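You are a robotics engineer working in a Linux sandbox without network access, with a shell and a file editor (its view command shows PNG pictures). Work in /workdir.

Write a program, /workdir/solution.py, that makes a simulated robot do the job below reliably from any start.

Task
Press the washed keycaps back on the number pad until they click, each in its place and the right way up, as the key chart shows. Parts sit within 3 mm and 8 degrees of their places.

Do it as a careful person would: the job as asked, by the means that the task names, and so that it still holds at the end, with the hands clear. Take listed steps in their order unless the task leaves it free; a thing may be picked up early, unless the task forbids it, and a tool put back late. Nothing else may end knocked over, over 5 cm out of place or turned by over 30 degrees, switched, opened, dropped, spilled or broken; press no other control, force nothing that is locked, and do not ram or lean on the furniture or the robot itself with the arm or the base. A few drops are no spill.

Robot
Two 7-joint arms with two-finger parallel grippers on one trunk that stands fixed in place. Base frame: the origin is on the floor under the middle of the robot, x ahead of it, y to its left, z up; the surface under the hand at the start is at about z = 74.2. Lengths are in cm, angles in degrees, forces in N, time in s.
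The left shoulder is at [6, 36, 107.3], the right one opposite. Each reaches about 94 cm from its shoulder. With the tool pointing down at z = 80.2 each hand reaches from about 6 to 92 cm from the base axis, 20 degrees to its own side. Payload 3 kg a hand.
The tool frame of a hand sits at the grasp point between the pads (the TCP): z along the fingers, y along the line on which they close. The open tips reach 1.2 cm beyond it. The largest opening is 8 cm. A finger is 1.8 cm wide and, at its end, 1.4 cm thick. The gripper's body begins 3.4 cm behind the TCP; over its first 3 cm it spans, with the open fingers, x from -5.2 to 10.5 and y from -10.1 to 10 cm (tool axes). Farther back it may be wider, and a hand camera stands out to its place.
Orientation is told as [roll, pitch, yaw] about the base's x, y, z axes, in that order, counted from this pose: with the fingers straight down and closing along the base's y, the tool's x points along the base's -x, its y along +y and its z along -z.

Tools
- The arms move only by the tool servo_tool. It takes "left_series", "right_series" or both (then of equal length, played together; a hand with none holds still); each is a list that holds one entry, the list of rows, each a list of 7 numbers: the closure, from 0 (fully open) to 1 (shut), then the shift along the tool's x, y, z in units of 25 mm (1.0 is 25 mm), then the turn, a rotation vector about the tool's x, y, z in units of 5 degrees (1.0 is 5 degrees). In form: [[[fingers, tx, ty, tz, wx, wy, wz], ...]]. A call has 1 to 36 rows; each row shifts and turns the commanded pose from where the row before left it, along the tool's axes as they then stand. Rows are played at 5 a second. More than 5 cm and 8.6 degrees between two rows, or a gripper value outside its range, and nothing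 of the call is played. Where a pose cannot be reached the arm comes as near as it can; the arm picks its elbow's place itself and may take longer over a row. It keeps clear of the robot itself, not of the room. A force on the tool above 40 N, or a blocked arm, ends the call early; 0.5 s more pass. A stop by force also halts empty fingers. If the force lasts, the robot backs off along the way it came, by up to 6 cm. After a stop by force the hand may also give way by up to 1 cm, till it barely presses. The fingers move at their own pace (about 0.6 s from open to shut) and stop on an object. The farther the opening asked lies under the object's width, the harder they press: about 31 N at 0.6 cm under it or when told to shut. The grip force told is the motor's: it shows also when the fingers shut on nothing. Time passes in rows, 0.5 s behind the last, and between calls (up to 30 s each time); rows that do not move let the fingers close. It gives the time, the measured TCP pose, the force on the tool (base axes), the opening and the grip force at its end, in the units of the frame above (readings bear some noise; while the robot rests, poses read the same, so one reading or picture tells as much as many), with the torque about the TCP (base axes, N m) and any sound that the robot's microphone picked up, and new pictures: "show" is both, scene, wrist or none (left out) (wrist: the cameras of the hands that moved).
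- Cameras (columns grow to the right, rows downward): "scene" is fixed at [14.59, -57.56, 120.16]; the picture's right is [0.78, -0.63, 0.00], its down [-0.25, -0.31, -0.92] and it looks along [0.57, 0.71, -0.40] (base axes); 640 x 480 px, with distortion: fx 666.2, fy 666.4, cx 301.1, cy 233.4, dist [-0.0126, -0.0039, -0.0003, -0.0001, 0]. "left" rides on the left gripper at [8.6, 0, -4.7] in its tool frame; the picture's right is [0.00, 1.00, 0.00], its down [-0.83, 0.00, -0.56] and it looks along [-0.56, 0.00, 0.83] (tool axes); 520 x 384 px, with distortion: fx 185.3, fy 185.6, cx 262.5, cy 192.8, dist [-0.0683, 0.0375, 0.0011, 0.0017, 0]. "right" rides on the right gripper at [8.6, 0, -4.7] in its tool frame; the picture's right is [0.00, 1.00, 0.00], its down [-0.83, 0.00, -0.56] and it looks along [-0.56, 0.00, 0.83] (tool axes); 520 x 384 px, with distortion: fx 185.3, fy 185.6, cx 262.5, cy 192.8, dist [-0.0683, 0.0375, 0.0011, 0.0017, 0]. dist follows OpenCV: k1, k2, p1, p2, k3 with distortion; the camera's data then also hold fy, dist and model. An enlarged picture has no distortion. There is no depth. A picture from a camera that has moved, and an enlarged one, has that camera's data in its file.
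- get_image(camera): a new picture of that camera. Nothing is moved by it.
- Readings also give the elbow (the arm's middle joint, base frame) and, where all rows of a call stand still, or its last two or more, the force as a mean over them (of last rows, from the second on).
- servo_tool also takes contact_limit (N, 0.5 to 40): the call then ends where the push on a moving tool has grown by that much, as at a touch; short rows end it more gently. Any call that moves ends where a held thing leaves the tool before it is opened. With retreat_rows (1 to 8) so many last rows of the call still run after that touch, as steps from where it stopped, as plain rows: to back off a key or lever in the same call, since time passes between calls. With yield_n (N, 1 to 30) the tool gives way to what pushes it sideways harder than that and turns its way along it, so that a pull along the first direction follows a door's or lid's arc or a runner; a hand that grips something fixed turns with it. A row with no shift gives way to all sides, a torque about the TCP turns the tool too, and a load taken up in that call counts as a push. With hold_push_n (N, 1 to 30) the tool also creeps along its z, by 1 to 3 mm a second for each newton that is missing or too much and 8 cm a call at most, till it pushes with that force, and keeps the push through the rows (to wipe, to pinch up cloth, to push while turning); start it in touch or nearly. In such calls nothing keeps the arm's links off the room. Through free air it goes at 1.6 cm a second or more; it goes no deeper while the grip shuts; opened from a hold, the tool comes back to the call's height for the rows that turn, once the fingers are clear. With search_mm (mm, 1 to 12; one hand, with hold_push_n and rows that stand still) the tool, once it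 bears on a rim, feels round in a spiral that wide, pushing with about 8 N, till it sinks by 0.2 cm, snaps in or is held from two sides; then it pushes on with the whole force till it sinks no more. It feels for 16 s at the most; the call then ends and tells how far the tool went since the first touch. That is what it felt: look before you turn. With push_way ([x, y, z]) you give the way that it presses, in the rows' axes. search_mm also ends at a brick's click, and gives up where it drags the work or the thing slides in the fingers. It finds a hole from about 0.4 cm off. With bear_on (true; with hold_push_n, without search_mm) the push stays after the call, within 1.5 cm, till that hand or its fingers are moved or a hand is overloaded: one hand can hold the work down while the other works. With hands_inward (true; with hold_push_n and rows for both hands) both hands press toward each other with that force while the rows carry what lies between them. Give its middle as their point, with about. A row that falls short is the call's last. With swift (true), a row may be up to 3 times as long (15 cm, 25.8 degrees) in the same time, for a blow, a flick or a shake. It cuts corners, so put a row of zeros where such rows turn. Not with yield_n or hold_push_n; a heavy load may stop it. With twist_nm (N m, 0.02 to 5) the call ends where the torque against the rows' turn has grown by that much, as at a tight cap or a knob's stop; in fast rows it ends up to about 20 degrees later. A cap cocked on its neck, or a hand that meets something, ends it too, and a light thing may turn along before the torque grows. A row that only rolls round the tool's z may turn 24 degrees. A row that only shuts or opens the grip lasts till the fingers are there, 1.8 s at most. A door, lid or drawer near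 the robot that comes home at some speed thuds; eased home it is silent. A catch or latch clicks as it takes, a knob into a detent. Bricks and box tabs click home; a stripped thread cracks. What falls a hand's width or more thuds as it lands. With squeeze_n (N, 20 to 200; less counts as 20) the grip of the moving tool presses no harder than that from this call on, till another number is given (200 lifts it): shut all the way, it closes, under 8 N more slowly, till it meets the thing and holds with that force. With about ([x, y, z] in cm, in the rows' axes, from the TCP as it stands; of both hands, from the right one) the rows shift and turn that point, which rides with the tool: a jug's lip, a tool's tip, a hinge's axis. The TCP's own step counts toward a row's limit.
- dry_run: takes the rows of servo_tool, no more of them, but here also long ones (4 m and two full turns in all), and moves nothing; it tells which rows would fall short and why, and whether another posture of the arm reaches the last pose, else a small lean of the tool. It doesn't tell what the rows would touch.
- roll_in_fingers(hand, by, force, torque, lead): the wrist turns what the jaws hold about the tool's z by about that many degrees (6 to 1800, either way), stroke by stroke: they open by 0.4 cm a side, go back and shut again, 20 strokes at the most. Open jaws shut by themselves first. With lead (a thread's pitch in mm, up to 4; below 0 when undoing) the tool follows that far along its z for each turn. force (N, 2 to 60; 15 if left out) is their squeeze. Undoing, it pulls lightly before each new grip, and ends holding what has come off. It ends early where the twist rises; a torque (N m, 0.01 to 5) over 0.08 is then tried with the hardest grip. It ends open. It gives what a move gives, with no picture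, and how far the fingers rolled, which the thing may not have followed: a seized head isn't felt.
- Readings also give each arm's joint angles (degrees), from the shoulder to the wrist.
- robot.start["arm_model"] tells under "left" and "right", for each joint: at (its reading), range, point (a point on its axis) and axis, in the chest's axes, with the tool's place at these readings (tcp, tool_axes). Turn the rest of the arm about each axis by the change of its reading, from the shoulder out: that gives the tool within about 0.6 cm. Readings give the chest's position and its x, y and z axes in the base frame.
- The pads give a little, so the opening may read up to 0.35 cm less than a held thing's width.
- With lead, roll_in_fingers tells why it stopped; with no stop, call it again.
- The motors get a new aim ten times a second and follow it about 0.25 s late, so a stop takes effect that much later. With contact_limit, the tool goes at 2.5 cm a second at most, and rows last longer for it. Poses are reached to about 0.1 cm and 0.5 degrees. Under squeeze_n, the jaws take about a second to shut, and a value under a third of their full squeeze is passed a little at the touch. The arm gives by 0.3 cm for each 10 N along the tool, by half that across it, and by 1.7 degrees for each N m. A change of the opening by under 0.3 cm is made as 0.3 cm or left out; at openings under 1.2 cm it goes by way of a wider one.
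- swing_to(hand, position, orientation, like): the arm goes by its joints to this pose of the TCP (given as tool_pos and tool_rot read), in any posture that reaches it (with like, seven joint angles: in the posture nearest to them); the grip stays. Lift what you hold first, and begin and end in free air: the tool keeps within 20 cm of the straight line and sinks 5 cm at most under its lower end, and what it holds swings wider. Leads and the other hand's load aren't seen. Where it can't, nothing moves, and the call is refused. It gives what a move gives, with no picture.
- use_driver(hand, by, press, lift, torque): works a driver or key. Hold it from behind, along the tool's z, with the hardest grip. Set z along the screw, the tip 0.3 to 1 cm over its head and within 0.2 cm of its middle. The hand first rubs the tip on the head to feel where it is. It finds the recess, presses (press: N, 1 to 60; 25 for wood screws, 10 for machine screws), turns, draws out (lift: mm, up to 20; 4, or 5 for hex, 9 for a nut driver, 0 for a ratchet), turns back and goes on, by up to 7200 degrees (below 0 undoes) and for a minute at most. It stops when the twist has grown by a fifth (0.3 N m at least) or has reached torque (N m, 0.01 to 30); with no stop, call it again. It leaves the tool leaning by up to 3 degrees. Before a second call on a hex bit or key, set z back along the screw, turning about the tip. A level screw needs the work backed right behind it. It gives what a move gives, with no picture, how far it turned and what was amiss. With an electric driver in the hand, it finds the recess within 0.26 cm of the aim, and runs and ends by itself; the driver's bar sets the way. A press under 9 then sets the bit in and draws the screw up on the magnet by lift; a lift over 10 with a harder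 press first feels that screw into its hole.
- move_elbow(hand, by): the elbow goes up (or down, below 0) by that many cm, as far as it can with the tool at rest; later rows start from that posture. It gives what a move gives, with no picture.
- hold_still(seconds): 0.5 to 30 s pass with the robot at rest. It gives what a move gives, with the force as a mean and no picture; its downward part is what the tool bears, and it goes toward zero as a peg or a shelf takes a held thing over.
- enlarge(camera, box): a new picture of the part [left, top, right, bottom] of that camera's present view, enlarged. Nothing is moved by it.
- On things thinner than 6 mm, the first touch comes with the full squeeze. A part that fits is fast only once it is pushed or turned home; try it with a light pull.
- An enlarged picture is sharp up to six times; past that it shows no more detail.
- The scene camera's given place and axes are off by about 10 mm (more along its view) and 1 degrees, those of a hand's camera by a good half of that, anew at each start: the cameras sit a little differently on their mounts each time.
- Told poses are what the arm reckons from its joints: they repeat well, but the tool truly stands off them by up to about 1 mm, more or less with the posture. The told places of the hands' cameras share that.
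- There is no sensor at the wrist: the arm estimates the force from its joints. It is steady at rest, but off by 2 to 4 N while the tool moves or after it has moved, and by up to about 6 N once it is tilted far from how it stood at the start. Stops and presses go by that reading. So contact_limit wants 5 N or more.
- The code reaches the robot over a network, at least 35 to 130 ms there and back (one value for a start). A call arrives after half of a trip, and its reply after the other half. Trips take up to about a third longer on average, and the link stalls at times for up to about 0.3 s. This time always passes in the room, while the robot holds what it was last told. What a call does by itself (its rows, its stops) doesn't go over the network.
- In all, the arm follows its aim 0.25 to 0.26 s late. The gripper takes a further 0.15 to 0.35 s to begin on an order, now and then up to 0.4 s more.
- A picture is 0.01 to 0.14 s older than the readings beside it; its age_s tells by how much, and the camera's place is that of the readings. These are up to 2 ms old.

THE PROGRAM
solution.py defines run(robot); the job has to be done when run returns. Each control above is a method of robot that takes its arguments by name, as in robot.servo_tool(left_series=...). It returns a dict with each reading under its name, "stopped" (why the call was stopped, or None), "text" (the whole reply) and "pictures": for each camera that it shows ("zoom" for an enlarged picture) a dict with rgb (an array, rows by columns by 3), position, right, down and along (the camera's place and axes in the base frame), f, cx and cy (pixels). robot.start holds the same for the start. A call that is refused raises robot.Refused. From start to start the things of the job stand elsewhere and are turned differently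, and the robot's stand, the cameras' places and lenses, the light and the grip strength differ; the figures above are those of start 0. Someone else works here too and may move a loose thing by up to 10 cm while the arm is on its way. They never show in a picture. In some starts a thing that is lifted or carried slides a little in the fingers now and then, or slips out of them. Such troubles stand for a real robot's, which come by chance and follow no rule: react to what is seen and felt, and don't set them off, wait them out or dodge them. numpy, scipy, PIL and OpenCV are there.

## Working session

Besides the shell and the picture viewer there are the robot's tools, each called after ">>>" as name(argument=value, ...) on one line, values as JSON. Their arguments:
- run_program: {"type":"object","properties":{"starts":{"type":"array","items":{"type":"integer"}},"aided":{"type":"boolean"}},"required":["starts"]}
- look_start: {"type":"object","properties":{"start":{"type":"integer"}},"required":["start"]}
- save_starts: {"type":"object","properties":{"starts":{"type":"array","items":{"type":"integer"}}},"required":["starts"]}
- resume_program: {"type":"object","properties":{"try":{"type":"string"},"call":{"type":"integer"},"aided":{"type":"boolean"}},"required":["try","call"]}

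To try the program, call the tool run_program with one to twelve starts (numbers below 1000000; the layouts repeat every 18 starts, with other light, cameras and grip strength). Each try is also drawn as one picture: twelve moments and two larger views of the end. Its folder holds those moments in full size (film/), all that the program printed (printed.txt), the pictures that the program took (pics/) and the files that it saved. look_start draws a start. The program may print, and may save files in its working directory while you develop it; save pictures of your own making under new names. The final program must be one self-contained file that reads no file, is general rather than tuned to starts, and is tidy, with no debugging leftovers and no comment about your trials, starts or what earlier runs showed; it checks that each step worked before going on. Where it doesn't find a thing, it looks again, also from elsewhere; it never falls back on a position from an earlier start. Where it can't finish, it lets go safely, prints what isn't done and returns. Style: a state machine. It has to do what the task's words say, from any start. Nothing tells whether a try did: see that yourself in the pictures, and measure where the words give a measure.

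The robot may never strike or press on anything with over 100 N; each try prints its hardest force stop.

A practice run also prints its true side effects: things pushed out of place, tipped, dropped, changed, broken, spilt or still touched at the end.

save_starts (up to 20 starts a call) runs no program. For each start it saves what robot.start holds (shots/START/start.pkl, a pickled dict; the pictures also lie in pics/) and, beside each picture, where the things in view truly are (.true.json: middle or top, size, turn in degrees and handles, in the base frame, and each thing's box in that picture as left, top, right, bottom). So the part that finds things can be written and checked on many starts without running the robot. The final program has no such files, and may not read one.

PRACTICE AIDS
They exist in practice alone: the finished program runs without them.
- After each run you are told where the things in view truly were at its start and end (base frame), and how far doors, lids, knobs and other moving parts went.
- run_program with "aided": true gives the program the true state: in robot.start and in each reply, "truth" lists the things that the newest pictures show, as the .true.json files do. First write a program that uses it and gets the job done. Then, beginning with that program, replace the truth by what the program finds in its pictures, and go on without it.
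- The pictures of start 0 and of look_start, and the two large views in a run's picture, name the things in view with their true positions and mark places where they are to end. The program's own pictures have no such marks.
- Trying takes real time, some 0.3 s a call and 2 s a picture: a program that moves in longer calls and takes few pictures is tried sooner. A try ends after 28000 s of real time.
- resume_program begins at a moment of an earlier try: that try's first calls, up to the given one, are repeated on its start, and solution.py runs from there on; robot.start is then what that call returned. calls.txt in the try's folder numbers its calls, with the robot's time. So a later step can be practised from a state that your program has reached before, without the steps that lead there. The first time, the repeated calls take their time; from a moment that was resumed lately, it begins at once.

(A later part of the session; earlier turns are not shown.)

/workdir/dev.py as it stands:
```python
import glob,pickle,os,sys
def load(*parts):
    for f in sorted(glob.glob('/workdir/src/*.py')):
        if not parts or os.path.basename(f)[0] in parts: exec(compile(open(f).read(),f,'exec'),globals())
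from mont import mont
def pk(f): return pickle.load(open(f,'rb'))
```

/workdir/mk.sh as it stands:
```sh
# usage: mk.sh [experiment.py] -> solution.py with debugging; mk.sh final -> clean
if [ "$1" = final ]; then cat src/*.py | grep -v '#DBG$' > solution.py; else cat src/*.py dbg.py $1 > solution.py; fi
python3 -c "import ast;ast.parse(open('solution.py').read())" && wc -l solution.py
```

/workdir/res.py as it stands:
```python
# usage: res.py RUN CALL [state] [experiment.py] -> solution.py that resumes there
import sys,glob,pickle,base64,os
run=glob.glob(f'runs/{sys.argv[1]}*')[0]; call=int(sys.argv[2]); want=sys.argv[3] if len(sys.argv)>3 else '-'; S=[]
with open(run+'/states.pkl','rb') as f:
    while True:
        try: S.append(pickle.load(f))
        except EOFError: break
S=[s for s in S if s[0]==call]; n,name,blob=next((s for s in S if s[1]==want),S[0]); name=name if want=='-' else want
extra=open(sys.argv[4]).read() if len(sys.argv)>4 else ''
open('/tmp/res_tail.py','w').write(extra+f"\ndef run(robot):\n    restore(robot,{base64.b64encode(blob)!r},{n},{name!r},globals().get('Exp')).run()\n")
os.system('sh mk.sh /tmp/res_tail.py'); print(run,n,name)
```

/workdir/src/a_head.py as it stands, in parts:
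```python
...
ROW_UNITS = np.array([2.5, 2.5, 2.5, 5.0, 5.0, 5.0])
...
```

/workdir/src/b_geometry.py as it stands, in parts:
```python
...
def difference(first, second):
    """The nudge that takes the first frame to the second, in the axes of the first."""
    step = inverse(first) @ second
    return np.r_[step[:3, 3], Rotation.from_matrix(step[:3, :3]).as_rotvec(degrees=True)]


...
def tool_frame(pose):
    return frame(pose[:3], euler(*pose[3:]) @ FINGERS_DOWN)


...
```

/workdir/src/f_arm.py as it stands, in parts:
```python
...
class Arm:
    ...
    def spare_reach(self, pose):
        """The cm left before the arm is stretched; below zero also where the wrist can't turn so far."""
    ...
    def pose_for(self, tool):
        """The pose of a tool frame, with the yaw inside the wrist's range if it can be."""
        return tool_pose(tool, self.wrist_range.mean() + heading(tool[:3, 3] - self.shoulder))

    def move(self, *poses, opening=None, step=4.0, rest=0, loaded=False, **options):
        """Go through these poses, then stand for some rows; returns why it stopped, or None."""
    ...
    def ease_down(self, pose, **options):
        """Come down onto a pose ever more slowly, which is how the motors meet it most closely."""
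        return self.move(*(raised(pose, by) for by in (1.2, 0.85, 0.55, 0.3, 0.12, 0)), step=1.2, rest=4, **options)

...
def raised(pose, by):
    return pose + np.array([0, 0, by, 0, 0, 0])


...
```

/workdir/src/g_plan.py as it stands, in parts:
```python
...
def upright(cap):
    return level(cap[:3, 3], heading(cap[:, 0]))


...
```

>>> run_program(starts=[1,2,5,9], aided=true)

```text
start 1: the program ran to its end; ended at 887 s after 596 calls; force stops 0; side effects: none; picture: runs/016_start1/film.png
truly, at the start (base frame, cm): slash keycap middle [78.0, 9.1, 74.8], turned -71.0 degrees; star keycap middle [67.2, 23.4, 74.8], turned 30.0 degrees; minus keycap middle [72.7, 13.6, 74.8], turned -159.0 degrees; seven keycap middle [56.4, -2.1, 74.8], turned -32.0 degrees; eight keycap middle [77.5, 33.6, 74.8], turned -109.0 degrees; nine keycap middle [81.4, -30.2, 74.8], turned 174.0 degrees; plus keycap middle [50.4, 7.6, 74.6], turned -178.0 degrees; four keycap middle [73.4, 24.1, 74.8], turned 149.0 degrees; five keycap middle [63.4, 28.8, 74.8], turned -89.0 degrees; six keycap middle [59.2, -29.8, 74.8], turned -121.0 degrees; one keycap middle [67.7, -6.7, 74.8], turned 145.0 degrees; two keycap middle [55.3, 34.5, 74.8], turned -72.0 degrees; three keycap middle [56.8, -15.2, 74.8], turned -24.0 degrees; enter keycap middle [73.2, -18.8, 74.8], turned -83.0 degrees; zero keycap middle [65.3, -20.6, 74.8], turned -140.0 degrees; point keycap middle [77.4, -12.8, 74.8], turned -133.0 degrees
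truly, at the end (base frame, cm): 
Not pressed on: minus

start 2: the program ran to its end; ended at 969 s after 645 calls; force stops 0; side effects: none; picture: runs/016_start2/film.png
truly, at the start (base frame, cm): slash keycap middle [74.9, 6.1, 74.8], turned -81.0 degrees; star keycap middle [75.2, 10.1, 74.8], turned 14.0 degrees; minus keycap middle [54.9, 4.4, 74.8], turned -91.0 degrees; seven keycap middle [59.5, -11.1, 74.8], turned 180.0 degrees; eight keycap middle [74.4, 20.7, 74.8], turned 120.0 degrees; nine keycap middle [83.0, -22.2, 74.8], turned 23.0 degrees; plus keycap middle [70.8, 7.6, 74.8], turned -13.0 degrees; four keycap middle [60.2, 20.2, 74.8], turned -18.0 degrees; five keycap middle [67.1, 15.9, 74.8], turned 178.0 degrees; six keycap middle [54.1, -30.0, 74.8], turned 99.0 degrees; one keycap middle [79.7, -8.2, 74.8], turned -96.0 degrees; two keycap middle [45.5, 23.2, 74.6], turned -20.0 degrees; three keycap middle [65.7, -13.7, 74.8], turned 83.0 degrees; enter keycap middle [69.3, -27.8, 74.8], turned 23.0 degrees; zero keycap middle [45.7, -16.8, 74.6], turned -105.0 degrees; point keycap middle [58.3, -20.2, 74.8], turned 129.0 degrees
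truly, at the end (base frame, cm): slash keycap middle [74.9, 6.1, 74.8], turned -81.0 degrees; star keycap middle [71.7, -2.9, 76.8], turned 91.0 degrees; minus keycap middle [71.7, -4.8, 76.8], turned 89.0 degrees; seven keycap middle [69.8, 0.9, 76.8], turned 90.0 degrees; eight keycap middle [69.8, -1.0, 76.8], turned 90.0 degrees; nine keycap middle [69.8, -2.9, 76.8], turned 90.0 degrees; plus keycap middle [68.9, -4.8, 76.8], turned 90.0 degrees; four keycap middle [67.9, 0.9, 76.8], turned 90.0 degrees; five keycap middle [67.9, -1.0, 76.8], turned 90.0 degrees; six keycap middle [67.9, -2.9, 76.8], turned 92.0 degrees; one keycap middle [66.0, 0.9, 76.8], turned 89.0 degrees; two keycap middle [66.0, -1.0, 76.8], turned 90.0 degrees; three keycap middle [66.0, -2.9, 76.8], turned 90.0 degrees; enter keycap middle [65.1, -4.8, 76.8], turned 90.0 degrees; zero keycap middle [64.1, -0.1, 76.8], turned 90.0 degrees; point keycap middle [64.1, -2.9, 76.8], turned 90.0 degrees
Not pressed on: slash, five

start 5: the program ran to its end; ended at 632 s after 430 calls; force stops 0; side effects: none; picture: runs/016_start5/film.png
truly, at the start (base frame, cm): slash keycap middle [74.7, 21.1, 74.8], turned -17.0 degrees; star keycap middle [86.0, 20.9, 74.8], turned -152.0 degrees; minus keycap middle [70.5, 16.5, 74.8], turned 158.0 degrees; seven keycap middle [76.4, -5.3, 74.8], turned 143.0 degrees; eight keycap middle [83.8, 31.6, 74.8], turned -2.0 degrees; nine keycap middle [73.3, -24.8, 74.8], turned 179.0 degrees; plus keycap middle [53.7, 18.4, 74.6], turned 45.0 degrees; four keycap middle [65.7, 42.7, 74.8], turned -96.0 degrees; five keycap middle [69.9, 25.9, 74.8], turned 46.0 degrees; six keycap middle [56.1, -12.5, 74.6], turned -60.0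 degrees; one keycap middle [84.4, -6.8, 74.8], turned 60.0 degrees; two keycap middle [73.0, 30.5, 74.8], turned -8.0 degrees; three keycap middle [61.1, -14.2, 74.8], turned 35.0 degrees; enter keycap middle [77.8, -15.3, 74.8], turned -111.0 degrees; zero keycap middle [71.4, -9.7, 74.8], turned 128.0 degrees; point keycap middle [67.0, -0.7, 74.8], turned 88.0 degrees
truly, at the end (base frame, cm): slash keycap middle [76.7, 9.0, 76.8], turned 90.0 degrees; star keycap middle [76.7, 7.1, 76.8], turned 91.0 degrees; minus keycap middle [62.8, 8.1, 74.8], turned 180.0 degrees; seven keycap middle [76.4, -5.3, 74.8], turned 143.0 degrees; eight keycap middle [83.8, 31.6, 74.8], turned -2.0 degrees; nine keycap middle [73.3, -24.8, 74.8], turned 179.0 degrees; plus keycap middle [53.7, 18.4, 74.6], turned 45.0 degrees; four keycap middle [72.9, 10.9, 76.8], turned 90.0 degrees; five keycap middle [73.2, 8.9, 77.1], turned 94.0 degrees; six keycap middle [72.9, 7.1, 76.9], turned 91.0 degrees; one keycap middle [71.0, 10.9, 76.8], turned 90.0 degrees; two keycap middle [73.0, 30.5, 74.8], turned -8.0 degrees; three keycap middle [71.0, 7.1, 76.8], turned 90.0 degrees; enter keycap middle [70.0, 5.2, 76.8], turned 90.0 degrees; zero keycap middle [69.1, 9.9, 76.8], turned 91.0 degrees; point keycap middle [69.1, 7.1, 76.8], turned 90.0 degrees
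Not pressed on: minus, seven, eight, nine, plus, five, six, two

start 9: the program ran to its end; ended at 154 s after 112 calls; force stops 0; side effects: none; picture: runs/016_start9/film.png
truly, at the start (base frame, cm): slash keycap middle [67.1, 6.3, 74.8], turned 179.0 degrees; star keycap middle [67.9, 15.9, 74.8], turned 5.0 degrees; minus keycap middle [59.0, 15.1, 74.8], turned -177.0 degrees; seven keycap middle [58.0, -4.3, 74.8], turned 3.0 degrees; eight keycap middle [80.2, 4.1, 74.8], turned -111.0 degrees; nine keycap middle [83.8, -32.6, 74.8], turned 136.0 degrees; plus keycap middle [51.1, 6.9, 74.6], turned -172.0 degrees; four keycap middle [64.6, 27.7, 74.8], turned 26.0 degrees; five keycap middle [59.7, 21.8, 74.8], turned 164.0 degrees; six keycap middle [73.1, -29.9, 74.8], turned 11.0 degrees; one keycap middle [75.4, -17.0, 74.8], turned 125.0 degrees; two keycap middle [73.0, 31.6, 74.8], turned 104.0 degrees; three keycap middle [53.9, -24.0, 74.8], turned -153.0 degrees; enter keycap middle [67.3, -31.0, 74.8], turned 105.0 degrees; zero keycap middle [68.1, -17.8, 74.8], turned -93.0 degrees; point keycap middle [61.2, -22.4, 74.8], turned 111.0 degrees
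truly, at the end (base frame, cm): slash keycap middle [67.1, 6.3, 74.8], turned 179.0 degrees; star keycap middle [67.9, 15.9, 74.8], turned 5.0 degrees; minus keycap middle [59.0, 15.1, 74.8], turned -177.0 degrees; seven keycap middle [58.0, -4.3, 74.8], turned 3.0 degrees; eight keycap middle [80.2, 4.1, 74.8], turned -111.0 degrees; nine keycap middle [83.8, -32.6, 74.8], turned 136.0 degrees; plus keycap middle [51.1, 6.9, 74.6], turned -172.0 degrees; four keycap middle [64.6, 27.7, 74.8], turned 26.0 degrees; five keycap middle [59.7, 21.8, 74.8], turned 164.0 degrees; six keycap middle [73.1, -29.9, 74.8], turned 11.0 degrees; one keycap middle [75.4, -17.0, 74.8], turned 125.0 degrees; two keycap middle [73.0, 31.6, 74.8], turned 104.0 degrees; three keycap middle [53.9, -24.0, 74.8], turned -153.0 degrees; enter keycap middle [67.3, -31.0, 74.8], turned 105.0 degrees; zero keycap middle [64.1, -0.1, 76.8], turned 90.0 degrees; point keycap middle [64.0, -3.8, 76.7], turned 102.0 degrees
Not pressed on: slash, star, minus, seven, eight, nine, plus, four, five, six, one, two, three, enter, point
```

```bash
cd /workdir; for s in 1 2; do echo "#### $s"; grep -E "==|LIE|heard|go |no way|DROP|regard|set_down|finish|survey|missing" runs/016_start$s/log.txt | grep -v "push" | cut -c1-150 | awk '!/LIE (0.99|1.0) /' ; done
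```

```text
#### 1
 47 > survey None t=61
 72   missing [] spots []
 72 == zero right [ 0.    0.    1.48  0.    0.    0.  ] False
 93 == point right [ 0.    0.    1.37  0.    0.    0.  ] [ 57.91   5.05]
100 > set_down point t=127
105 == point right [  0.     0.     1.48   0.     0.    90.  ] False
127 == star left [ 0.    0.    1.48  0.    0.    0.  ] False
139 == star left [ 0.    0.    1.48  0.    0.    0.  ] False
159 == three left [ 0.    0.    1.48  0.    0.    0.  ] False
180 == six right [ 0.    0.    1.48  0.    0.    0.  ] False
200 == four left [ -0.    -0.     1.48   0.     0.   -90.  ] False
222 == enter right [  0.     0.     1.48   0.     0.    90.  ] False
232 > regard enter t=338
248 == minus left [ -0.    -0.     1.48   0.     0.   -90.  ] False
258 > regard minus t=376
262 > regard minus t=380
266 > regard minus t=384
270 > regard minus t=389
274 > regard minus t=393
278 > regard minus t=397
282 > regard minus t=401
286 > regard minus t=405
290 > regard minus t=409
293   go left [ 71.75   0.16  80.95   0.18   0.58 -89.73] [-1.62  5.6  -0.18 -0.08  0.22 -0.07] stopped in row 4 (left hand): the held thing left the 
293   DROPPED [ 70.13   5.76  80.77   0.1    0.8  -89.8 ] stopped in row 4 (left hand): the held thing left the tool; the commanded pose is now the me
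297 > survey minus t=417
336   missing ['minus'] spots [array([ 65.61,  11.03,  74.24])]
336 == slash left [ -0.     0.     1.37   0.     0.   180.  ] [ 57.91   5.05]
344 > set_down slash t=491
349 == slash right [  0.     0.     1.48   0.     0.    90.  ] False
372 == one right [ 0.    0.    1.48  0.    0.    0.  ] False
393 == five left [ -0.    -0.     1.48   0.     0.   -90.  ] False
417 == nine right [ 0.    0.    1.48  0.    0.    0.  ] False
439 == seven left [ 0.    0.    1.48  0.    0.    0.  ] False
447 > set_down seven t=660
452 == seven left [ 0.    0.    1.48  0.    0.    0.  ] False
473 == plus right [ 0.    0.    1.48  0.    0.    0.  ] False
494 == two left [ 0.    0.    1.48  0.    0.    0.  ] False
516 == eight left [ 0.    0.    1.48  0.    0.    0.  ] False
525 > regard eight t=789
540 > survey eight t=809
567   missing ['minus'] spots [array([ 65.61,  10.85,  74.24])]
567 > survey eight t=845
594   missing ['minus'] spots [array([ 65.57,  11.09,  74.24])]
594 > finish eight t=883
#### 2
 48 > survey None t=67
 74   missing [] spots []
 74 == zero right [ 0.    0.    1.48  0.    0.    0.  ] False
 94 == point right [  0.     0.     1.48   0.     0.    90.  ] False
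116 == star left [  0.     0.     1.37   0.     0.    90.  ] [57.89 -2.01]
124 > set_down star t=174
129 == star right [ 0.    0.    1.48  0.    0.    0.  ] False
149 == three right [ 0.    0.    1.48  0.    0.    0.  ] False
171 == six right [ 0.    0.    1.48  0.    0.    0.  ] False
192 == four left [ 0.    0.    1.48  0.    0.    0.  ] False
213 == enter right [  0.     0.     1.48   0.     0.    90.  ] False
236 == minus right [ 0.    0.    1.37  0.    0.    0.  ] [57.89 -2.01]
243 > set_down minus t=363
248 == minus right [  0.     0.     1.48   0.     0.    90.  ] False
268 == slash left [ -0.     0.     1.37   0.     0.   180.  ] [57.89 -2.01]
276 == slash left [ -0.     0.     1.37   0.     0.   180.  ] [57.89 -2.01]
283 == slash left [ -0.     0.     1.37   0.     0.   180.  ] [57.89 -2.01]
290 == slash left [ -0.     0.     1.37   0.     0.   180.  ] [57.89 -2.01]
298 == slash left [ -0.     0.     1.37   0.     0.   180.  ] [ 67.88 -12.03]
305 == slash left [ -0.     0.     1.37   0.     0.   180.  ] [ 67.88 -12.03]
312 == slash left [ -0.     0.     1.37   0.     0.   180.  ] [ 67.88 -12.03]
319 == slash left [ -0.     0.     1.37   0.     0.   180.  ] [ 67.88 -12.03]
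326 == one right [ -0.    -0.     1.44   0.    -5.   -90.  ] [ 67.88 -12.03]
334 > set_down one t=492
339 == one right [ 0.    0.    1.48  0.    0.    0.  ] False
359 == five left [ -0.    -0.     1.48   0.     0.   -90.  ] False
386 > set_down five t=561
387   go left [ 67.89 -12.03  77.6   -0.52  -0.25 -90.13] [-0.15 10.94  4.71  0.12  0.05  0.13] None
387   DROPPED [ 67.74  -1.09  82.31  -0.4   -0.2  -90.  ] None
390 > survey five t=566
415   missing ['five'] spots []
415 == nine right [ 0.    0.    1.48  0.    0.    0.  ] False
436 == seven right [  0.     0.     1.37   0.     0.    90.  ] [57.89 -2.01]
443 > set_down seven t=649
448 == seven right [ 0.    0.    1.48  0.    0.    0.  ] False
468 == plus left [ 0.    0.    1.48  0.    0.    0.  ] False
477   go left [68.83 -4.98 80.96  0.03  0.01  0.03] [  0.94   5.65  -0.19   0.27  -0.21 -46.93] None
477 > set_down plus t=705
482 == plus right [ 0.    0.    1.48  0.    0.    0.  ] False
505 == two right [ 0.    0.    1.48  0.    0.    0.  ] False
525 == eight left [ 0.    0.    1.37  0.    0.    0.  ] [57.89 -2.01]
533 > set_down eight t=801
538 == eight right [  0.     0.     1.48   0.     0.    90.  ] False
549   heard ['heard: click']
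551   heard ['heard: click']
555   heard ['heard: snap']
565 > set_down eight t=851
570 == eight right [  0.     0.     1.48   0.     0.    90.  ] False
591 > survey eight t=886
617   missing ['five'] spots []
617 > survey eight t=926
643   missing ['five'] spots []
643 > finish eight t=965
```

```bash
cd /workdir && lg(){ awk -v a=$2 -v b=$3 '$1>=a && $1<=b' runs/$1/log.txt | cut -c1-210; }; lg 016_start1 127 140; echo; lg 016_start1 222 240; echo;  lg 016_start1 248 297; echo; lg 016_start1 439 448; echo; lg 016_start1 516 535; grep -n "^29[0-4]" runs/016_start1/calls.txt | cut -c1-400
```

```text
127 > choose point t=169
127 == star left [ 0.    0.    1.48  0.    0.    0.  ] False
127 > approach star t=169
130   read None [ 67.1   23.54  74.34] 
132   read None [ 67.1   23.54  74.34] 
134   read None [ 67.1   23.54  74.34] 
136   read None [ 67.1   23.54  74.34] 
139   read star [ 58.58  24.92  74.24] ('err', array([ 0.05,  0.07,  0.04]), np.float64(-0.2), 0, 0)
139 > choose star t=190
139 == star left [ 0.    0.    1.48  0.    0.    0.  ] False
139 > approach star t=190

222 > choose four t=318
222 == enter right [  0.     0.     1.48   0.     0.    90.  ] False
222 > approach enter t=318
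225   read enter [ 73.17 -18.74  74.25] ('err', array([-0.02,  0.03,  0.02]), np.float64(0.3), 0, 0)
225 > grasp enter t=325
227   down None [-0.01 -0.02 -0.02 -0.1   0.   -0.08]
229   grip 3.63 3.63 None
230   hold 0.98 (array([ 0.01, -0.01,  0.02,  0.08, -0.33, -0.1 ]), array([  0.01,   0.03,   1.44,   0.23,   0.08,  90.12]))
230 > carry enter t=332
232   kept 0.5 0.054
232 > regard enter t=338
234   hold 0.99 (array([-0.  , -0.03, -0.09, -0.15,  0.1 , -0.09]), array([ 0.01,  0.06,  1.53,  0.13, -0.07, 90.2 ]))
234 > carry enter t=340
236   kept 0.99 0.008
236   pad 55 [ 0.02 -0.01  0.01 -0.01 -0.   -0.05]
236 > align enter t=342
238   kept 0.99 0.008
238   pad 347 [-0.01 -0.02  0.01  0.01 -0.    0.  ]
238   MISS 0.96 [-0.02  0.02  0.01  0.1   0.12  0.09]
238 > release enter t=344
240 > inspect enter t=348

248 > choose enter t=358
248 == minus left [ -0.    -0.     1.48   0.     0.   -90.  ] False
248 > approach minus t=358
251   read minus [ 72.69  13.76  74.31] ('err', array([ 0.04,  0.07,  0.06]), np.float64(0.1), 0, 0)
251 > grasp minus t=365
253   down None [-0.01  0.02  0.05  0.3  -0.1   0.12]
255   grip 1.72 1.72 None
256   hold 0.98 (array([ 0.05,  0.07,  0.05, -0.26,  0.02,  0.17]), array([ -0.  ,  -0.09,   1.48,   0.12,   0.46, 269.95]))
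256 > carry minus t=372
258   kept 0.98 0.06
258 > regard minus t=376
260   hold 0.98 (array([-0.  , -0.  , -0.  ,  0.04, -0.02, -0.03]), array([ -0.  ,  -0.08,   1.48,   0.1 ,   0.42, 269.98]))
260 > carry minus t=378
262   kept 0.98 0.055
262 > regard minus t=380
264   hold 0.98 (array([ 0.  , -0.  , -0.  , -0.02, -0.01,  0.01]), array([ -0.  ,  -0.08,   1.48,   0.09,   0.44, 269.97]))
264 > carry minus t=382
266   kept 0.98 0.052
266 > regard minus t=384
268   hold 0.98 (array([-0.  , -0.  , -0.  ,  0.  ,  0.04, -0.07]), array([ -0.  ,  -0.08,   1.48,   0.14,   0.44, -89.96]))
268 > carry minus t=386
270   kept 0.98 0.053
270 > regard minus t=389
272   hold 0.98 (array([-0.  , -0.  ,  0.  , -0.04,  0.  , -0.03]), array([ -0.  ,  -0.08,   1.48,   0.14,   0.48, -89.93]))
272 > carry minus t=391
274   kept 0.98 0.053
274 > regard minus t=393
276   hold 0.98 (array([ 0.  , -0.  , -0.  ,  0.04, -0.02,  0.01]), array([ -0.  ,  -0.08,   1.49,   0.12,   0.44, -89.94]))
276 > carry minus t=395
278   kept 0.98 0.054
278 > regard minus t=397
280   hold 0.98 (array([ 0.  , -0.  , -0.  , -0.01, -0.03,  0.02]), array([ -0.  ,  -0.08,   1.49,   0.1 ,   0.45, -89.96]))
280 > carry minus t=399
282   kept 0.98 0.055
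282 > regard minus t=401
284   hold 0.98 (array([-0.  , -0.  , -0.  , -0.03,  0.04, -0.07]), array([ -0.  ,  -0.08,   1.49,   0.14,   0.48, -89.89]))
284 > carry minus t=403
286   kept 0.98 0.057
286 > regard minus t=405
288   hold 0.98 (array([ 0.  , -0.  , -0.  ,  0.  , -0.02,  0.04]), array([ -0.  ,  -0.08,   1.49,   0.11,   0.48, -89.94]))
288 > carry minus t=407
290   kept 0.98 0.059
290 > regard minus t=409
292   hold 0.98 (array([-0.  , -0.  , -0.  , -0.02,  0.03, -0.04]), array([ -0.  ,  -0.08,   1.49,   0.14,   0.51, -89.89]))
292 > carry minus t=412
293   go left [ 71.75   0.16  80.95   0.18   0.58 -89.73] [-1.62  5.6  -0.18 -0.08  0.22 -0.07] stopped in row 4 (left hand): the held thing left the tool; the commanded pose is now the measured one
293 > dropped minus t=413
293   DROPPED [ 70.13   5.76  80.77   0.1    0.8  -89.8 ] stopped in row 4 (left hand): the held thing left the tool; the commanded pose is now the measured one
297   read None [ 65.73  11.    74.24] 
297 > survey minus t=417

439 > choose nine t=645
439 == seven left [ 0.    0.    1.48  0.    0.    0.  ] False
439 > approach seven t=645
442   read seven [56.46 -2.   74.26] ('err', array([ 0.03,  0.05,  0.04]), np.float64(-0.2), 0, 0)
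442 > grasp seven t=653
444   down None [ 0.02 -0.    0.02  0.2   0.1  -0.08]
446   grip 1.72 1.72 None
447   hold 0.9 False
447 > set_down seven t=660

516 > choose two t=770
516 == eight left [ 0.    0.    1.48  0.    0.    0.  ] False
516 > approach eight t=770
518   read eight [ 77.45  33.63  74.27] ('err', array([-0.03,  0.04,  0.05]), np.float64(0.4), 0, 0)
518 > grasp eight t=776
520   down None [-0.01 -0.07  0.07  0.   -0.1   0.14]
522   grip 1.72 1.72 None
523   hold 0.97 (array([-0.05,  0.06,  0.07,  0.49,  0.27,  0.36]), array([ 0.03,  0.02,  1.39, -0.49, -0.37, -0.21]))
523 > carry eight t=783
525   kept 0.57 0.073
525 > regard eight t=789
527   hold 0.21 (array([ 0.  ,  0.  , -0.12, -0.4 , -0.12, -0.39]), array([ 0.03,  0.  ,  1.5 , -0.09, -0.25,  0.18]))
527 > carry eight t=791
529   kept 0.98 0.005
529   pad 3088 [ 0.   -0.03 -0.01  0.02  0.09  0.04]
529 > align eight t=793
531   kept 0.98 0.006
531   pad 2250 [-0.01 -0.    0.02  0.01 -0.03  0.02]
531   MISS 0.99 [-0.03 -0.    0.    0.18  0.09  0.22]
531 > release eight t=796
533 > inspect eight t=800
534   pad 3771 [-0.01  0.   -0.   -0.07  0.08 -0.06]
534   LIE 1.0 [-0.02 -0.    0.    0.09 -0.15  0.47]
534 > press eight t=800
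290:290 409.5 s enlarge
291:291 411.5 s servo_tool
292:292 411.6 s enlarge
293:293 412.9 s servo_tool
294:294 414.4 s servo_tool
```

```bash
cd /workdir && cat > lg.sh <<'E'
awk -v a=$2 -v b=$3 '$1>=a && $1<=b' runs/$1*/log.txt | sed 's/array//g; s/np.float64//g; s/  */ /g' | cut -c1-190
E
sh lg.sh 016_start2 268 283; echo; sh lg.sh 016_start2 359 390; echo;  sh lg.sh 016_start2 468 478; echo; sh lg.sh 016_start2 538 566; python3 lk.py 016_start1 256 258 297 447 523 527; ls runs/016_start2 | head -20; sed -n '385,388p;475,478p' runs/016_start2/calls.txt
```

```text
268 > choose minus t=404
268 == slash left [ -0. 0. 1.37 0. 0. 180. ] [57.89 -2.01]
268 > approach slash t=404
271 read slash [ 74.84 6.01 74.22] ('err', ([-0.05, -0.1 , 0.08]), (-0.4), 0, 0)
271 > grasp slash t=411
273 down None [-0.03 0.26 1.61 0. 0. 0.1 ]
276 > choose slash t=418
276 == slash left [ -0. 0. 1.37 0. 0. 180. ] [57.89 -2.01]
276 > approach slash t=418
278 read slash [ 74.86 6. 74.28] ('err', ([-0.07, -0.12, 0.09]), (-0.4), 0, 0)
278 > grasp slash t=420
280 down None [-0.02 0.26 1.85 0.1 0.2 0.22]
283 > choose slash t=426
283 == slash left [ -0. 0. 1.37 0. 0. 180. ] [57.89 -2.01]
283 > approach slash t=426

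359 > choose one t=533
359 == five left [ -0. -0. 1.48 0. 0. -90. ] False
359 > approach five t=533
362 read five [ 67.14 15.71 74.23] ('err', ([-0.03, -0.12, 0.08]), (-0.1), 0, 0)
362 > grasp five t=540
364 down None [-0.02 -0.01 0.07 0.2 -0.1 -0.13]
366 grip 1.75 1.75 None
367 hold 0.99 (([-0.01, 0.03, 0.07, 0.15, -0.72, -0.09]), ([ 0.02, -0. , 1.47, -0.52, -0.25, 269.96]))
367 > carry five t=547
369 kept 0.96 0.016
369 pad 1757 [ 0. -0. 0. 0.01 -0.1 -0.01]
369 > align five t=551
371 kept 0.96 0.018
371 pad 1754 [ 0. 0. -0.01 -0. -0. -0. ]
371 MISS 0.3 [-0.12 0.08 3.03 -0.34 -0.2 0.04]
373 kept 0.96 0.017
373 pad 1671 [ 0.01 -0.01 -0. 0.01 0.01 0.07]
373 MISS 0.3 [-0.04 0.23 2.54 -0.35 -0.21 0.08]
375 kept 0.96 0.017
375 pad 1485 [-0. -0.01 0. -0.01 -0.02 -0.01]
375 MISS 0.3 [-0.13 0.18 1.87 -0.34 -0.2 0.09]
377 kept 0.96 0.013
377 pad 1390 [-0.01 0.01 0.01 -0.01 0.02 -0.01]
377 MISS 0.3 [-0.11 0.19 1.67 -0.34 -0.21 0.1 ]
379 kept 0.95 0.01
379 pad 1373 [ 0. 0.02 0.01 -0.01 0. -0.02]
379 MISS 0.3 [-0.15 0.23 1.4 -0.33 -0.22 0.11]
381 kept 0.96 0.006
381 pad 1377 [-0.01 -0. -0.01 -0.01 0.01 -0. ]
381 MISS 0.3 [-0.15 0.23 1.41 -0.32 -0.23 0.11]
383 kept 0.95 0.01
383 pad 1373 [ 0.01 -0.02 0. -0.01 0. -0.01]
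383 MISS 0.3 [-0.14 0.23 1.31 -0.31 -0.23 0.12]
385 kept 0.96 0.015
385 pad 1376 [ 0. -0.01 -0.01 -0. -0.01 -0.04]
385 MISS 0.3 [-0.18 0.32 1.31 0.19 -0.12 0.16]
386 > set_down five t=561
387 go left [ 67.89 -12.03 77.6 -0.52 -0.25 -90.13] [-0.15 10.94 4.71 0.12 0.05 0.13] None
387 > dropped five t=562
387 DROPPED [ 67.74 -1.09 82.31 -0.4 -0.2 -90. ] None
390 > survey five t=566

468 > choose seven t=688
468 == plus left [ 0. 0. 1.48 0. 0. 0. ] False
468 > approach plus t=688
471 read plus [ 70.78 7.47 74.3 ] ('err', ([-0.03, -0.1 , 0.08]), (-0.3), 0, 0)
471 > grasp plus t=695
473 down None [ 0.03 0.01 -0.01 0. -0.2 -0.18]
475 grip 1.7 1.7 None
476 hold 0.97 (([-0.02, 0.03, 0.04, -0.18, -0.21, -0.32]), ([ 0.01, -0. , 1.43, 0.18, 0.01, 0.15]))
476 > carry plus t=702
477 go left [68.83 -4.98 80.96 0.03 0.01 0.03] [ 0.94 5.65 -0.19 0.27 -0.21 -46.93] None
477 > set_down plus t=705

538 read eight [57.89 -2.01 74.25] ('err', ([-0.09, -0.08, 0.12]), (0.1), 0, 0)
538 > choose eight t=810
538 == eight right [ 0. 0. 1.48 0. 0. 90. ] False
538 > approach eight t=810
541 read eight [57.91 -1.98 74.32] ('err', ([-0.06, 0.03, 0.09]), (0.2), 0, 0)
541 > grasp eight t=817
543 down None [ 0.04 -0.05 0.08 0.1 0. -0.22]
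545 grip 1.75 1.75 None
546 hold 0.99 (([ 0.02, -0.05, 0.05, 0.03, 0.85, -0.26]), ([ 0.01, -0.01, 1.51, -0.75, 0.03, 90.03]))
546 > carry eight t=824
548 kept 0.99 0.013
548 pad 2972 [ 0.01 0.01 -0.03 -0. -0.2 0.02]
548 > align eight t=826
549 heard ['heard: click']
550 kept 0.99 0.013
550 pad 2066 [-0.02 0.01 0.01 -0.01 -0.04 0.05]
550 MISS 0.3 [ 0.05 -0.01 0.34 0.23 -0. 0.05]
551 heard ['heard: click']
552 kept 0.99 0.012
552 pad 2097 [ 0.01 -0. 0. 0. 0.01 -0.06]
552 MISS 0.3 [-0.06 0.04 0.31 -0.17 0.19 0.11]
554 kept 0.99 0.011
554 pad 2066 [ 0. 0.03 0.01 -0.01 -0.01 0.05]
554 MISS 0.3 [ 0.08 0. 0.3 0.04 -0. -0.24]
555 heard ['heard: snap']
556 kept 0.99 0.01
556 pad 2259 [-0.01 -0.03 -0.01 0.05 -0.06 -0.06]
556 MISS 0.3 [ 0.09 0.01 0.19 0.09 0.25 0.31]
558 kept 0.99 0.008
558 pad 2264 [-0. 0. 0.01 -0.02 -0.01 0.03]
558 MISS 0.3 [ 0.02 0.01 0.21 -0.08 -0.04 -0.02]
560 kept 0.99 0.007
560 pad 2238 [ 0. -0. -0. 0.02 -0.03 0.01]
560 MISS 0.3 [ 0.03 -0.01 0.21 -0. -0.11 -0.02]
562 kept 0.99 0.011
562 pad 2239 [ 0.01 0. 0.01 0.01 -0.01 -0.02]
562 MISS 0.3 [ 0.05 -0.03 0.2 0.18 0. 0.2 ]
564 kept 0.99 0.008
564 pad 2242 [ 0. 0.03 0.01 -0. 0. 0.02]
564 MISS 0.3 [ 0.08 -0.06 0.19 -0.11 0.2 -0.02]
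565 > set_down eight t=851
calls.txt
film
film.png
log.txt
looks.pkl
pics
printed.txt
solution.py
states.pkl
385 559.2 s enlarge
386 560.9 s servo_tool
387 561.7 s servo_tool
388 563.8 s servo_tool
475 702.2 s servo_tool
476 702.3 s enlarge
477 704.8 s servo_tool
478 707.2 s servo_tool
```

View /workdir/v/a.png

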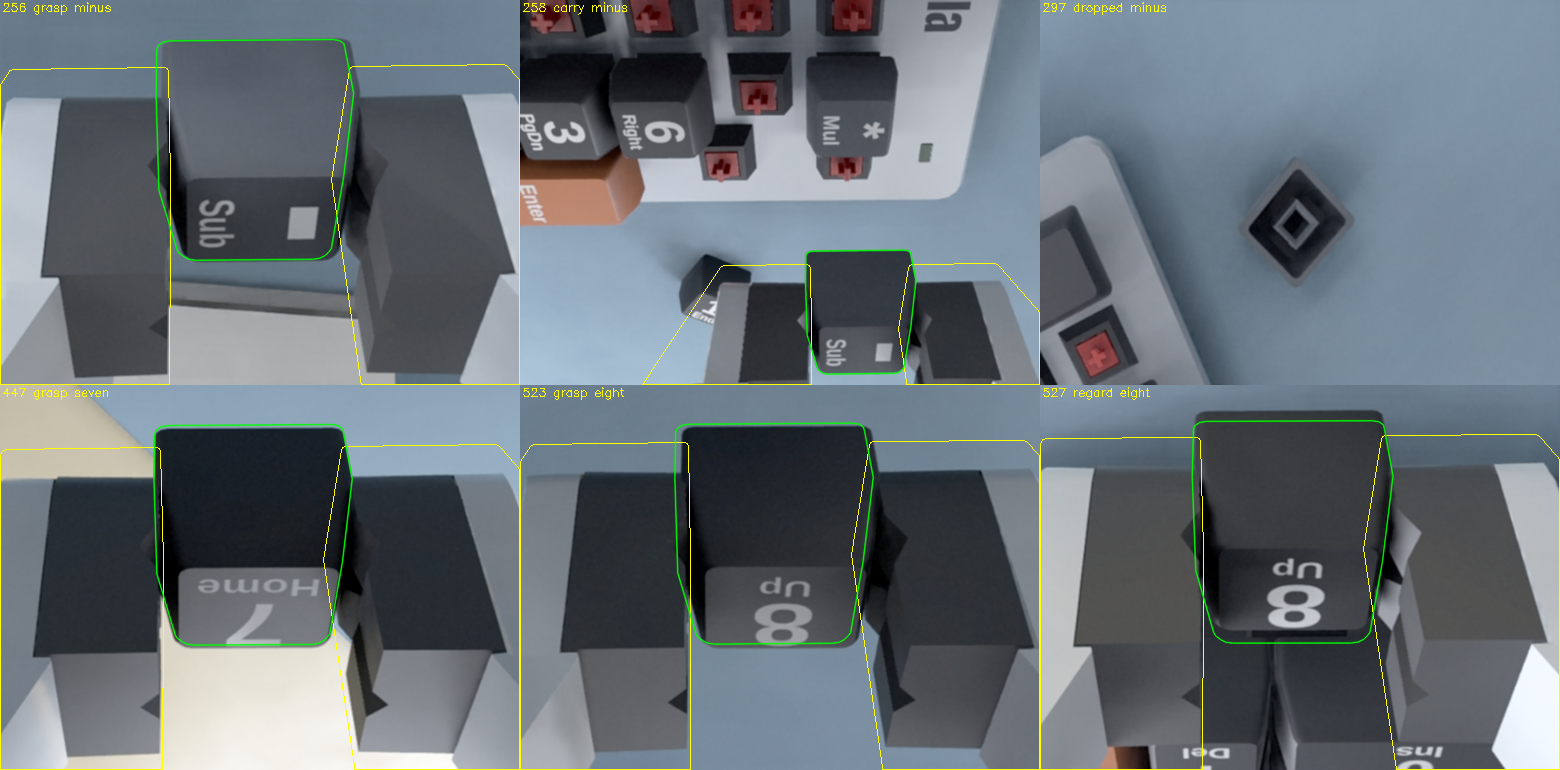

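```bash
cd /workdir && cat > x1.py <<'E'
class Exp(Job):
    def run(self):
        arm=self.arms[0]; r=arm.robot
        print(r.start['text'])
        key, arm, grip, rest = self.plan
        pose=arm.pose_for(upright(self.room.loose[key])@grip)
        print(pose,arm.spare_reach(pose))
        row=[arm.closure,*(difference(arm.tool,tool_frame(pose))/ROW_UNITS).tolist()]
        print(r.dry_run(left_series=[[row]])['text'])
        arm.move(raised(pose, 1.8), step=1.5); print(arm.readings['text'])
        arm.ease_down(pose, contact_limit=8); print(arm.readings['text'])
E
python3 res.py 016_start2 271 grasp x1.py; python3 -c "
import pickle
s=pickle.load(open('shots/2/start.pkl','rb')); m=s['arm_model']['left']
for k in m: print(k,m[k])"
```

```text
1429 solution.py
runs/016_start2 271 grasp
at [11.63, 7.58, 6.21, 120.52, -1.04, 51.86, 18.32]
range [[-164.0, 164.0], [-99.0, 99.0], [-164.0, 164.0], [6.0, 174.0], [-164.0, 164.0], [-33.0, 179.0], [-209.0, 119.0]]
point [[6.0, 36.0, 0.0], [6.0, 36.0, 0.0], [10.08, 35.16, 31.32], [17.87, 32.65, 30.24], [51.43, 21.63, 13.07], [51.43, 21.63, 13.07], [59.79, 18.84, 2.38]]
axis [[0.0, 0.0, -1.0], [0.2015, 0.9795, 0.0], [-0.1292, 0.0266, -0.9913], [0.3053, 0.9521, -0.0143], [-0.7471, 0.2488, 0.6164], [0.316, 0.9488, 0.0001], [-0.0014, 0.0004, 1.0]]
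slides [False, False, False, False, False, False, False]
tcp [59.81, 18.84, -7.62]
tool_axes [[-1.0, 0.0018, -0.0014], [0.0018, 1.0, -0.0004], [0.0014, -0.0004, -1.0]]
```

>>> resume_program(try="016_start2", call=271, aided=true)

```text
start 2: the program ran to its end; ended at 414 s after 3 calls; force stops 0; side effects: none; picture: runs/017_start2/film.png
truly, at the start (base frame, cm): slash keycap middle [74.9, 6.1, 74.8], turned -81.0 degrees; star keycap middle [75.2, 10.1, 74.8], turned 14.0 degrees; minus keycap middle [54.9, 4.4, 74.8], turned -91.0 degrees; seven keycap middle [59.5, -11.1, 74.8], turned 180.0 degrees; eight keycap middle [74.4, 20.7, 74.8], turned 120.0 degrees; nine keycap middle [83.0, -22.2, 74.8], turned 23.0 degrees; plus keycap middle [70.8, 7.6, 74.8], turned -13.0 degrees; four keycap middle [60.2, 20.2, 74.8], turned -18.0 degrees; five keycap middle [67.1, 15.9, 74.8], turned 178.0 degrees; six keycap middle [54.1, -30.0, 74.8], turned 99.0 degrees; one keycap middle [79.7, -8.2, 74.8], turned -96.0 degrees; two keycap middle [45.5, 23.2, 74.6], turned -20.0 degrees; three keycap middle [65.7, -13.7, 74.8], turned 83.0 degrees; enter keycap middle [69.3, -27.8, 74.8], turned 23.0 degrees; zero keycap middle [45.7, -16.8, 74.6], turned -105.0 degrees; point keycap middle [58.3, -20.2, 74.8], turned 129.0 degrees
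truly, at the end (base frame, cm): slash keycap middle [74.9, 6.1, 74.8], turned -81.0 degrees; star keycap middle [71.7, -2.9, 76.8], turned 91.0 degrees; minus keycap middle [71.7, -4.9, 76.8], turned 89.0 degrees; seven keycap middle [59.9, -6.0, 74.8], turned -176.0 degrees; eight keycap middle [74.4, 20.7, 74.8], turned 120.0 degrees; nine keycap middle [83.0, -22.2, 74.8], turned 23.0 degrees; plus keycap middle [70.8, 7.6, 74.8], turned -13.0 degrees; four keycap middle [67.9, 0.9, 76.8], turned 90.0 degrees; five keycap middle [67.1, 15.9, 74.8], turned 178.0 degrees; six keycap middle [67.9, -3.0, 76.8], turned 92.0 degrees; one keycap middle [79.7, -8.2, 74.8], turned -96.0 degrees; two keycap middle [45.5, 23.2, 74.6], turned -20.0 degrees; three keycap middle [66.0, -3.0, 76.8], turned 90.0 degrees; enter keycap middle [65.1, -4.9, 76.8], turned 90.0 degrees; zero keycap middle [64.1, -0.1, 76.8], turned 90.0 degrees; point keycap middle [64.1, -3.0, 76.8], turned 90.0 degrees
5.01 times; it has an f, cx and cy of its own
[ 74.86   6.    75.65   0.     0.     8.6 ] 4.68010786916102
left hand would fall short: row 1 (row 1: joint 1, 2 at its end (1 is at the shoulder); short by 2.4 cm and 0.0 degrees; another posture of the arm reaches the last pose)
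clock: 412.6
left_tool_pos: [74.82, 6.06, 78.46]
left_tool_rot: [0.0, -0.1, 8.6]
left_ft_force: [-1.3, 0.7, 1.8]
left_ft_torque: [-0.23, -0.09, 0.01]
left_opening: 2.52
left_gripper_force: 0.0
left_joint angles: [163.7, -98.7, -89.8, 66.1, -98.1, 86.6, 58.6]
left_elbow: [38.32, 36.89, 102.48]
left hand out of reach, approached as far as the arm can: row 3 (row 3: joint 1, 2 at its end (1 is at the shoulder); short by 1.0 cm and 0.0 degrees)
right_tool_pos: [55.94, -48.01, 97.97]
right_tool_rot: [0.1, 0.2, 0.1]
right_ft_force: [0.9, -0.8, -0.3]
right_ft_torque: [0.24, 0.03, -0.05]
right_opening: 8.0
right_gripper_force: 0.0
right_joint angles: [65.1, 6.0, -79.1, 131.5, 7.9, 47.9, -19.4]
right_elbow: [15.41, -35.02, 138.59]
left joints allow a turn about the tool's z of: [260.0, -60.0]
chest position: [-0.01, 0.01, 107.3]
chest axes: [[1.0, 0.0, 0.0], [0.0, 1.0, 0.0], [0.0, 0.0, 1.0]]
clock: 414.0
left_tool_pos: [74.82, 6.22, 77.22]
left_tool_rot: [0.0, -0.1, 8.6]
left_ft_force: [0.1, 1.0, 1.3]
left_ft_torque: [-0.22, 0.0, 0.05]
left_opening: 2.52
left_gripper_force: 0.0
left_joint angles: [163.7, -99.4, -90.6, 65.7, -98.4, 85.6, 58.4]
left_elbow: [38.21, 36.79, 101.99]
left hand out of reach, approached as far as the arm can: row 4 (row 4: joint 1, 2 at its end (1 is at the shoulder); short by 0.4 cm and 0.0 degrees)
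right_tool_pos: [55.94, -48.0, 97.97]
right_tool_rot: [0.1, 0.2, 0.1]
right_ft_force: [0.8, -0.8, -0.4]
right_ft_torque: [0.23, 0.03, -0.05]
right_opening: 8.0
right_gripper_force: 0.1
right_joint angles: [65.1, 6.0, -79.1, 131.5, 7.9, 47.9, -19.4]
right_elbow: [15.41, -35.02, 138.59]
left joints allow a turn about the tool's z of: [260.0, -60.0]
chest position: [-0.01, 0.01, 107.3]
chest axes: [[1.0, 0.0, 0.0], [0.0, 1.0, 0.0], [0.0, 0.0, 1.0]]
```

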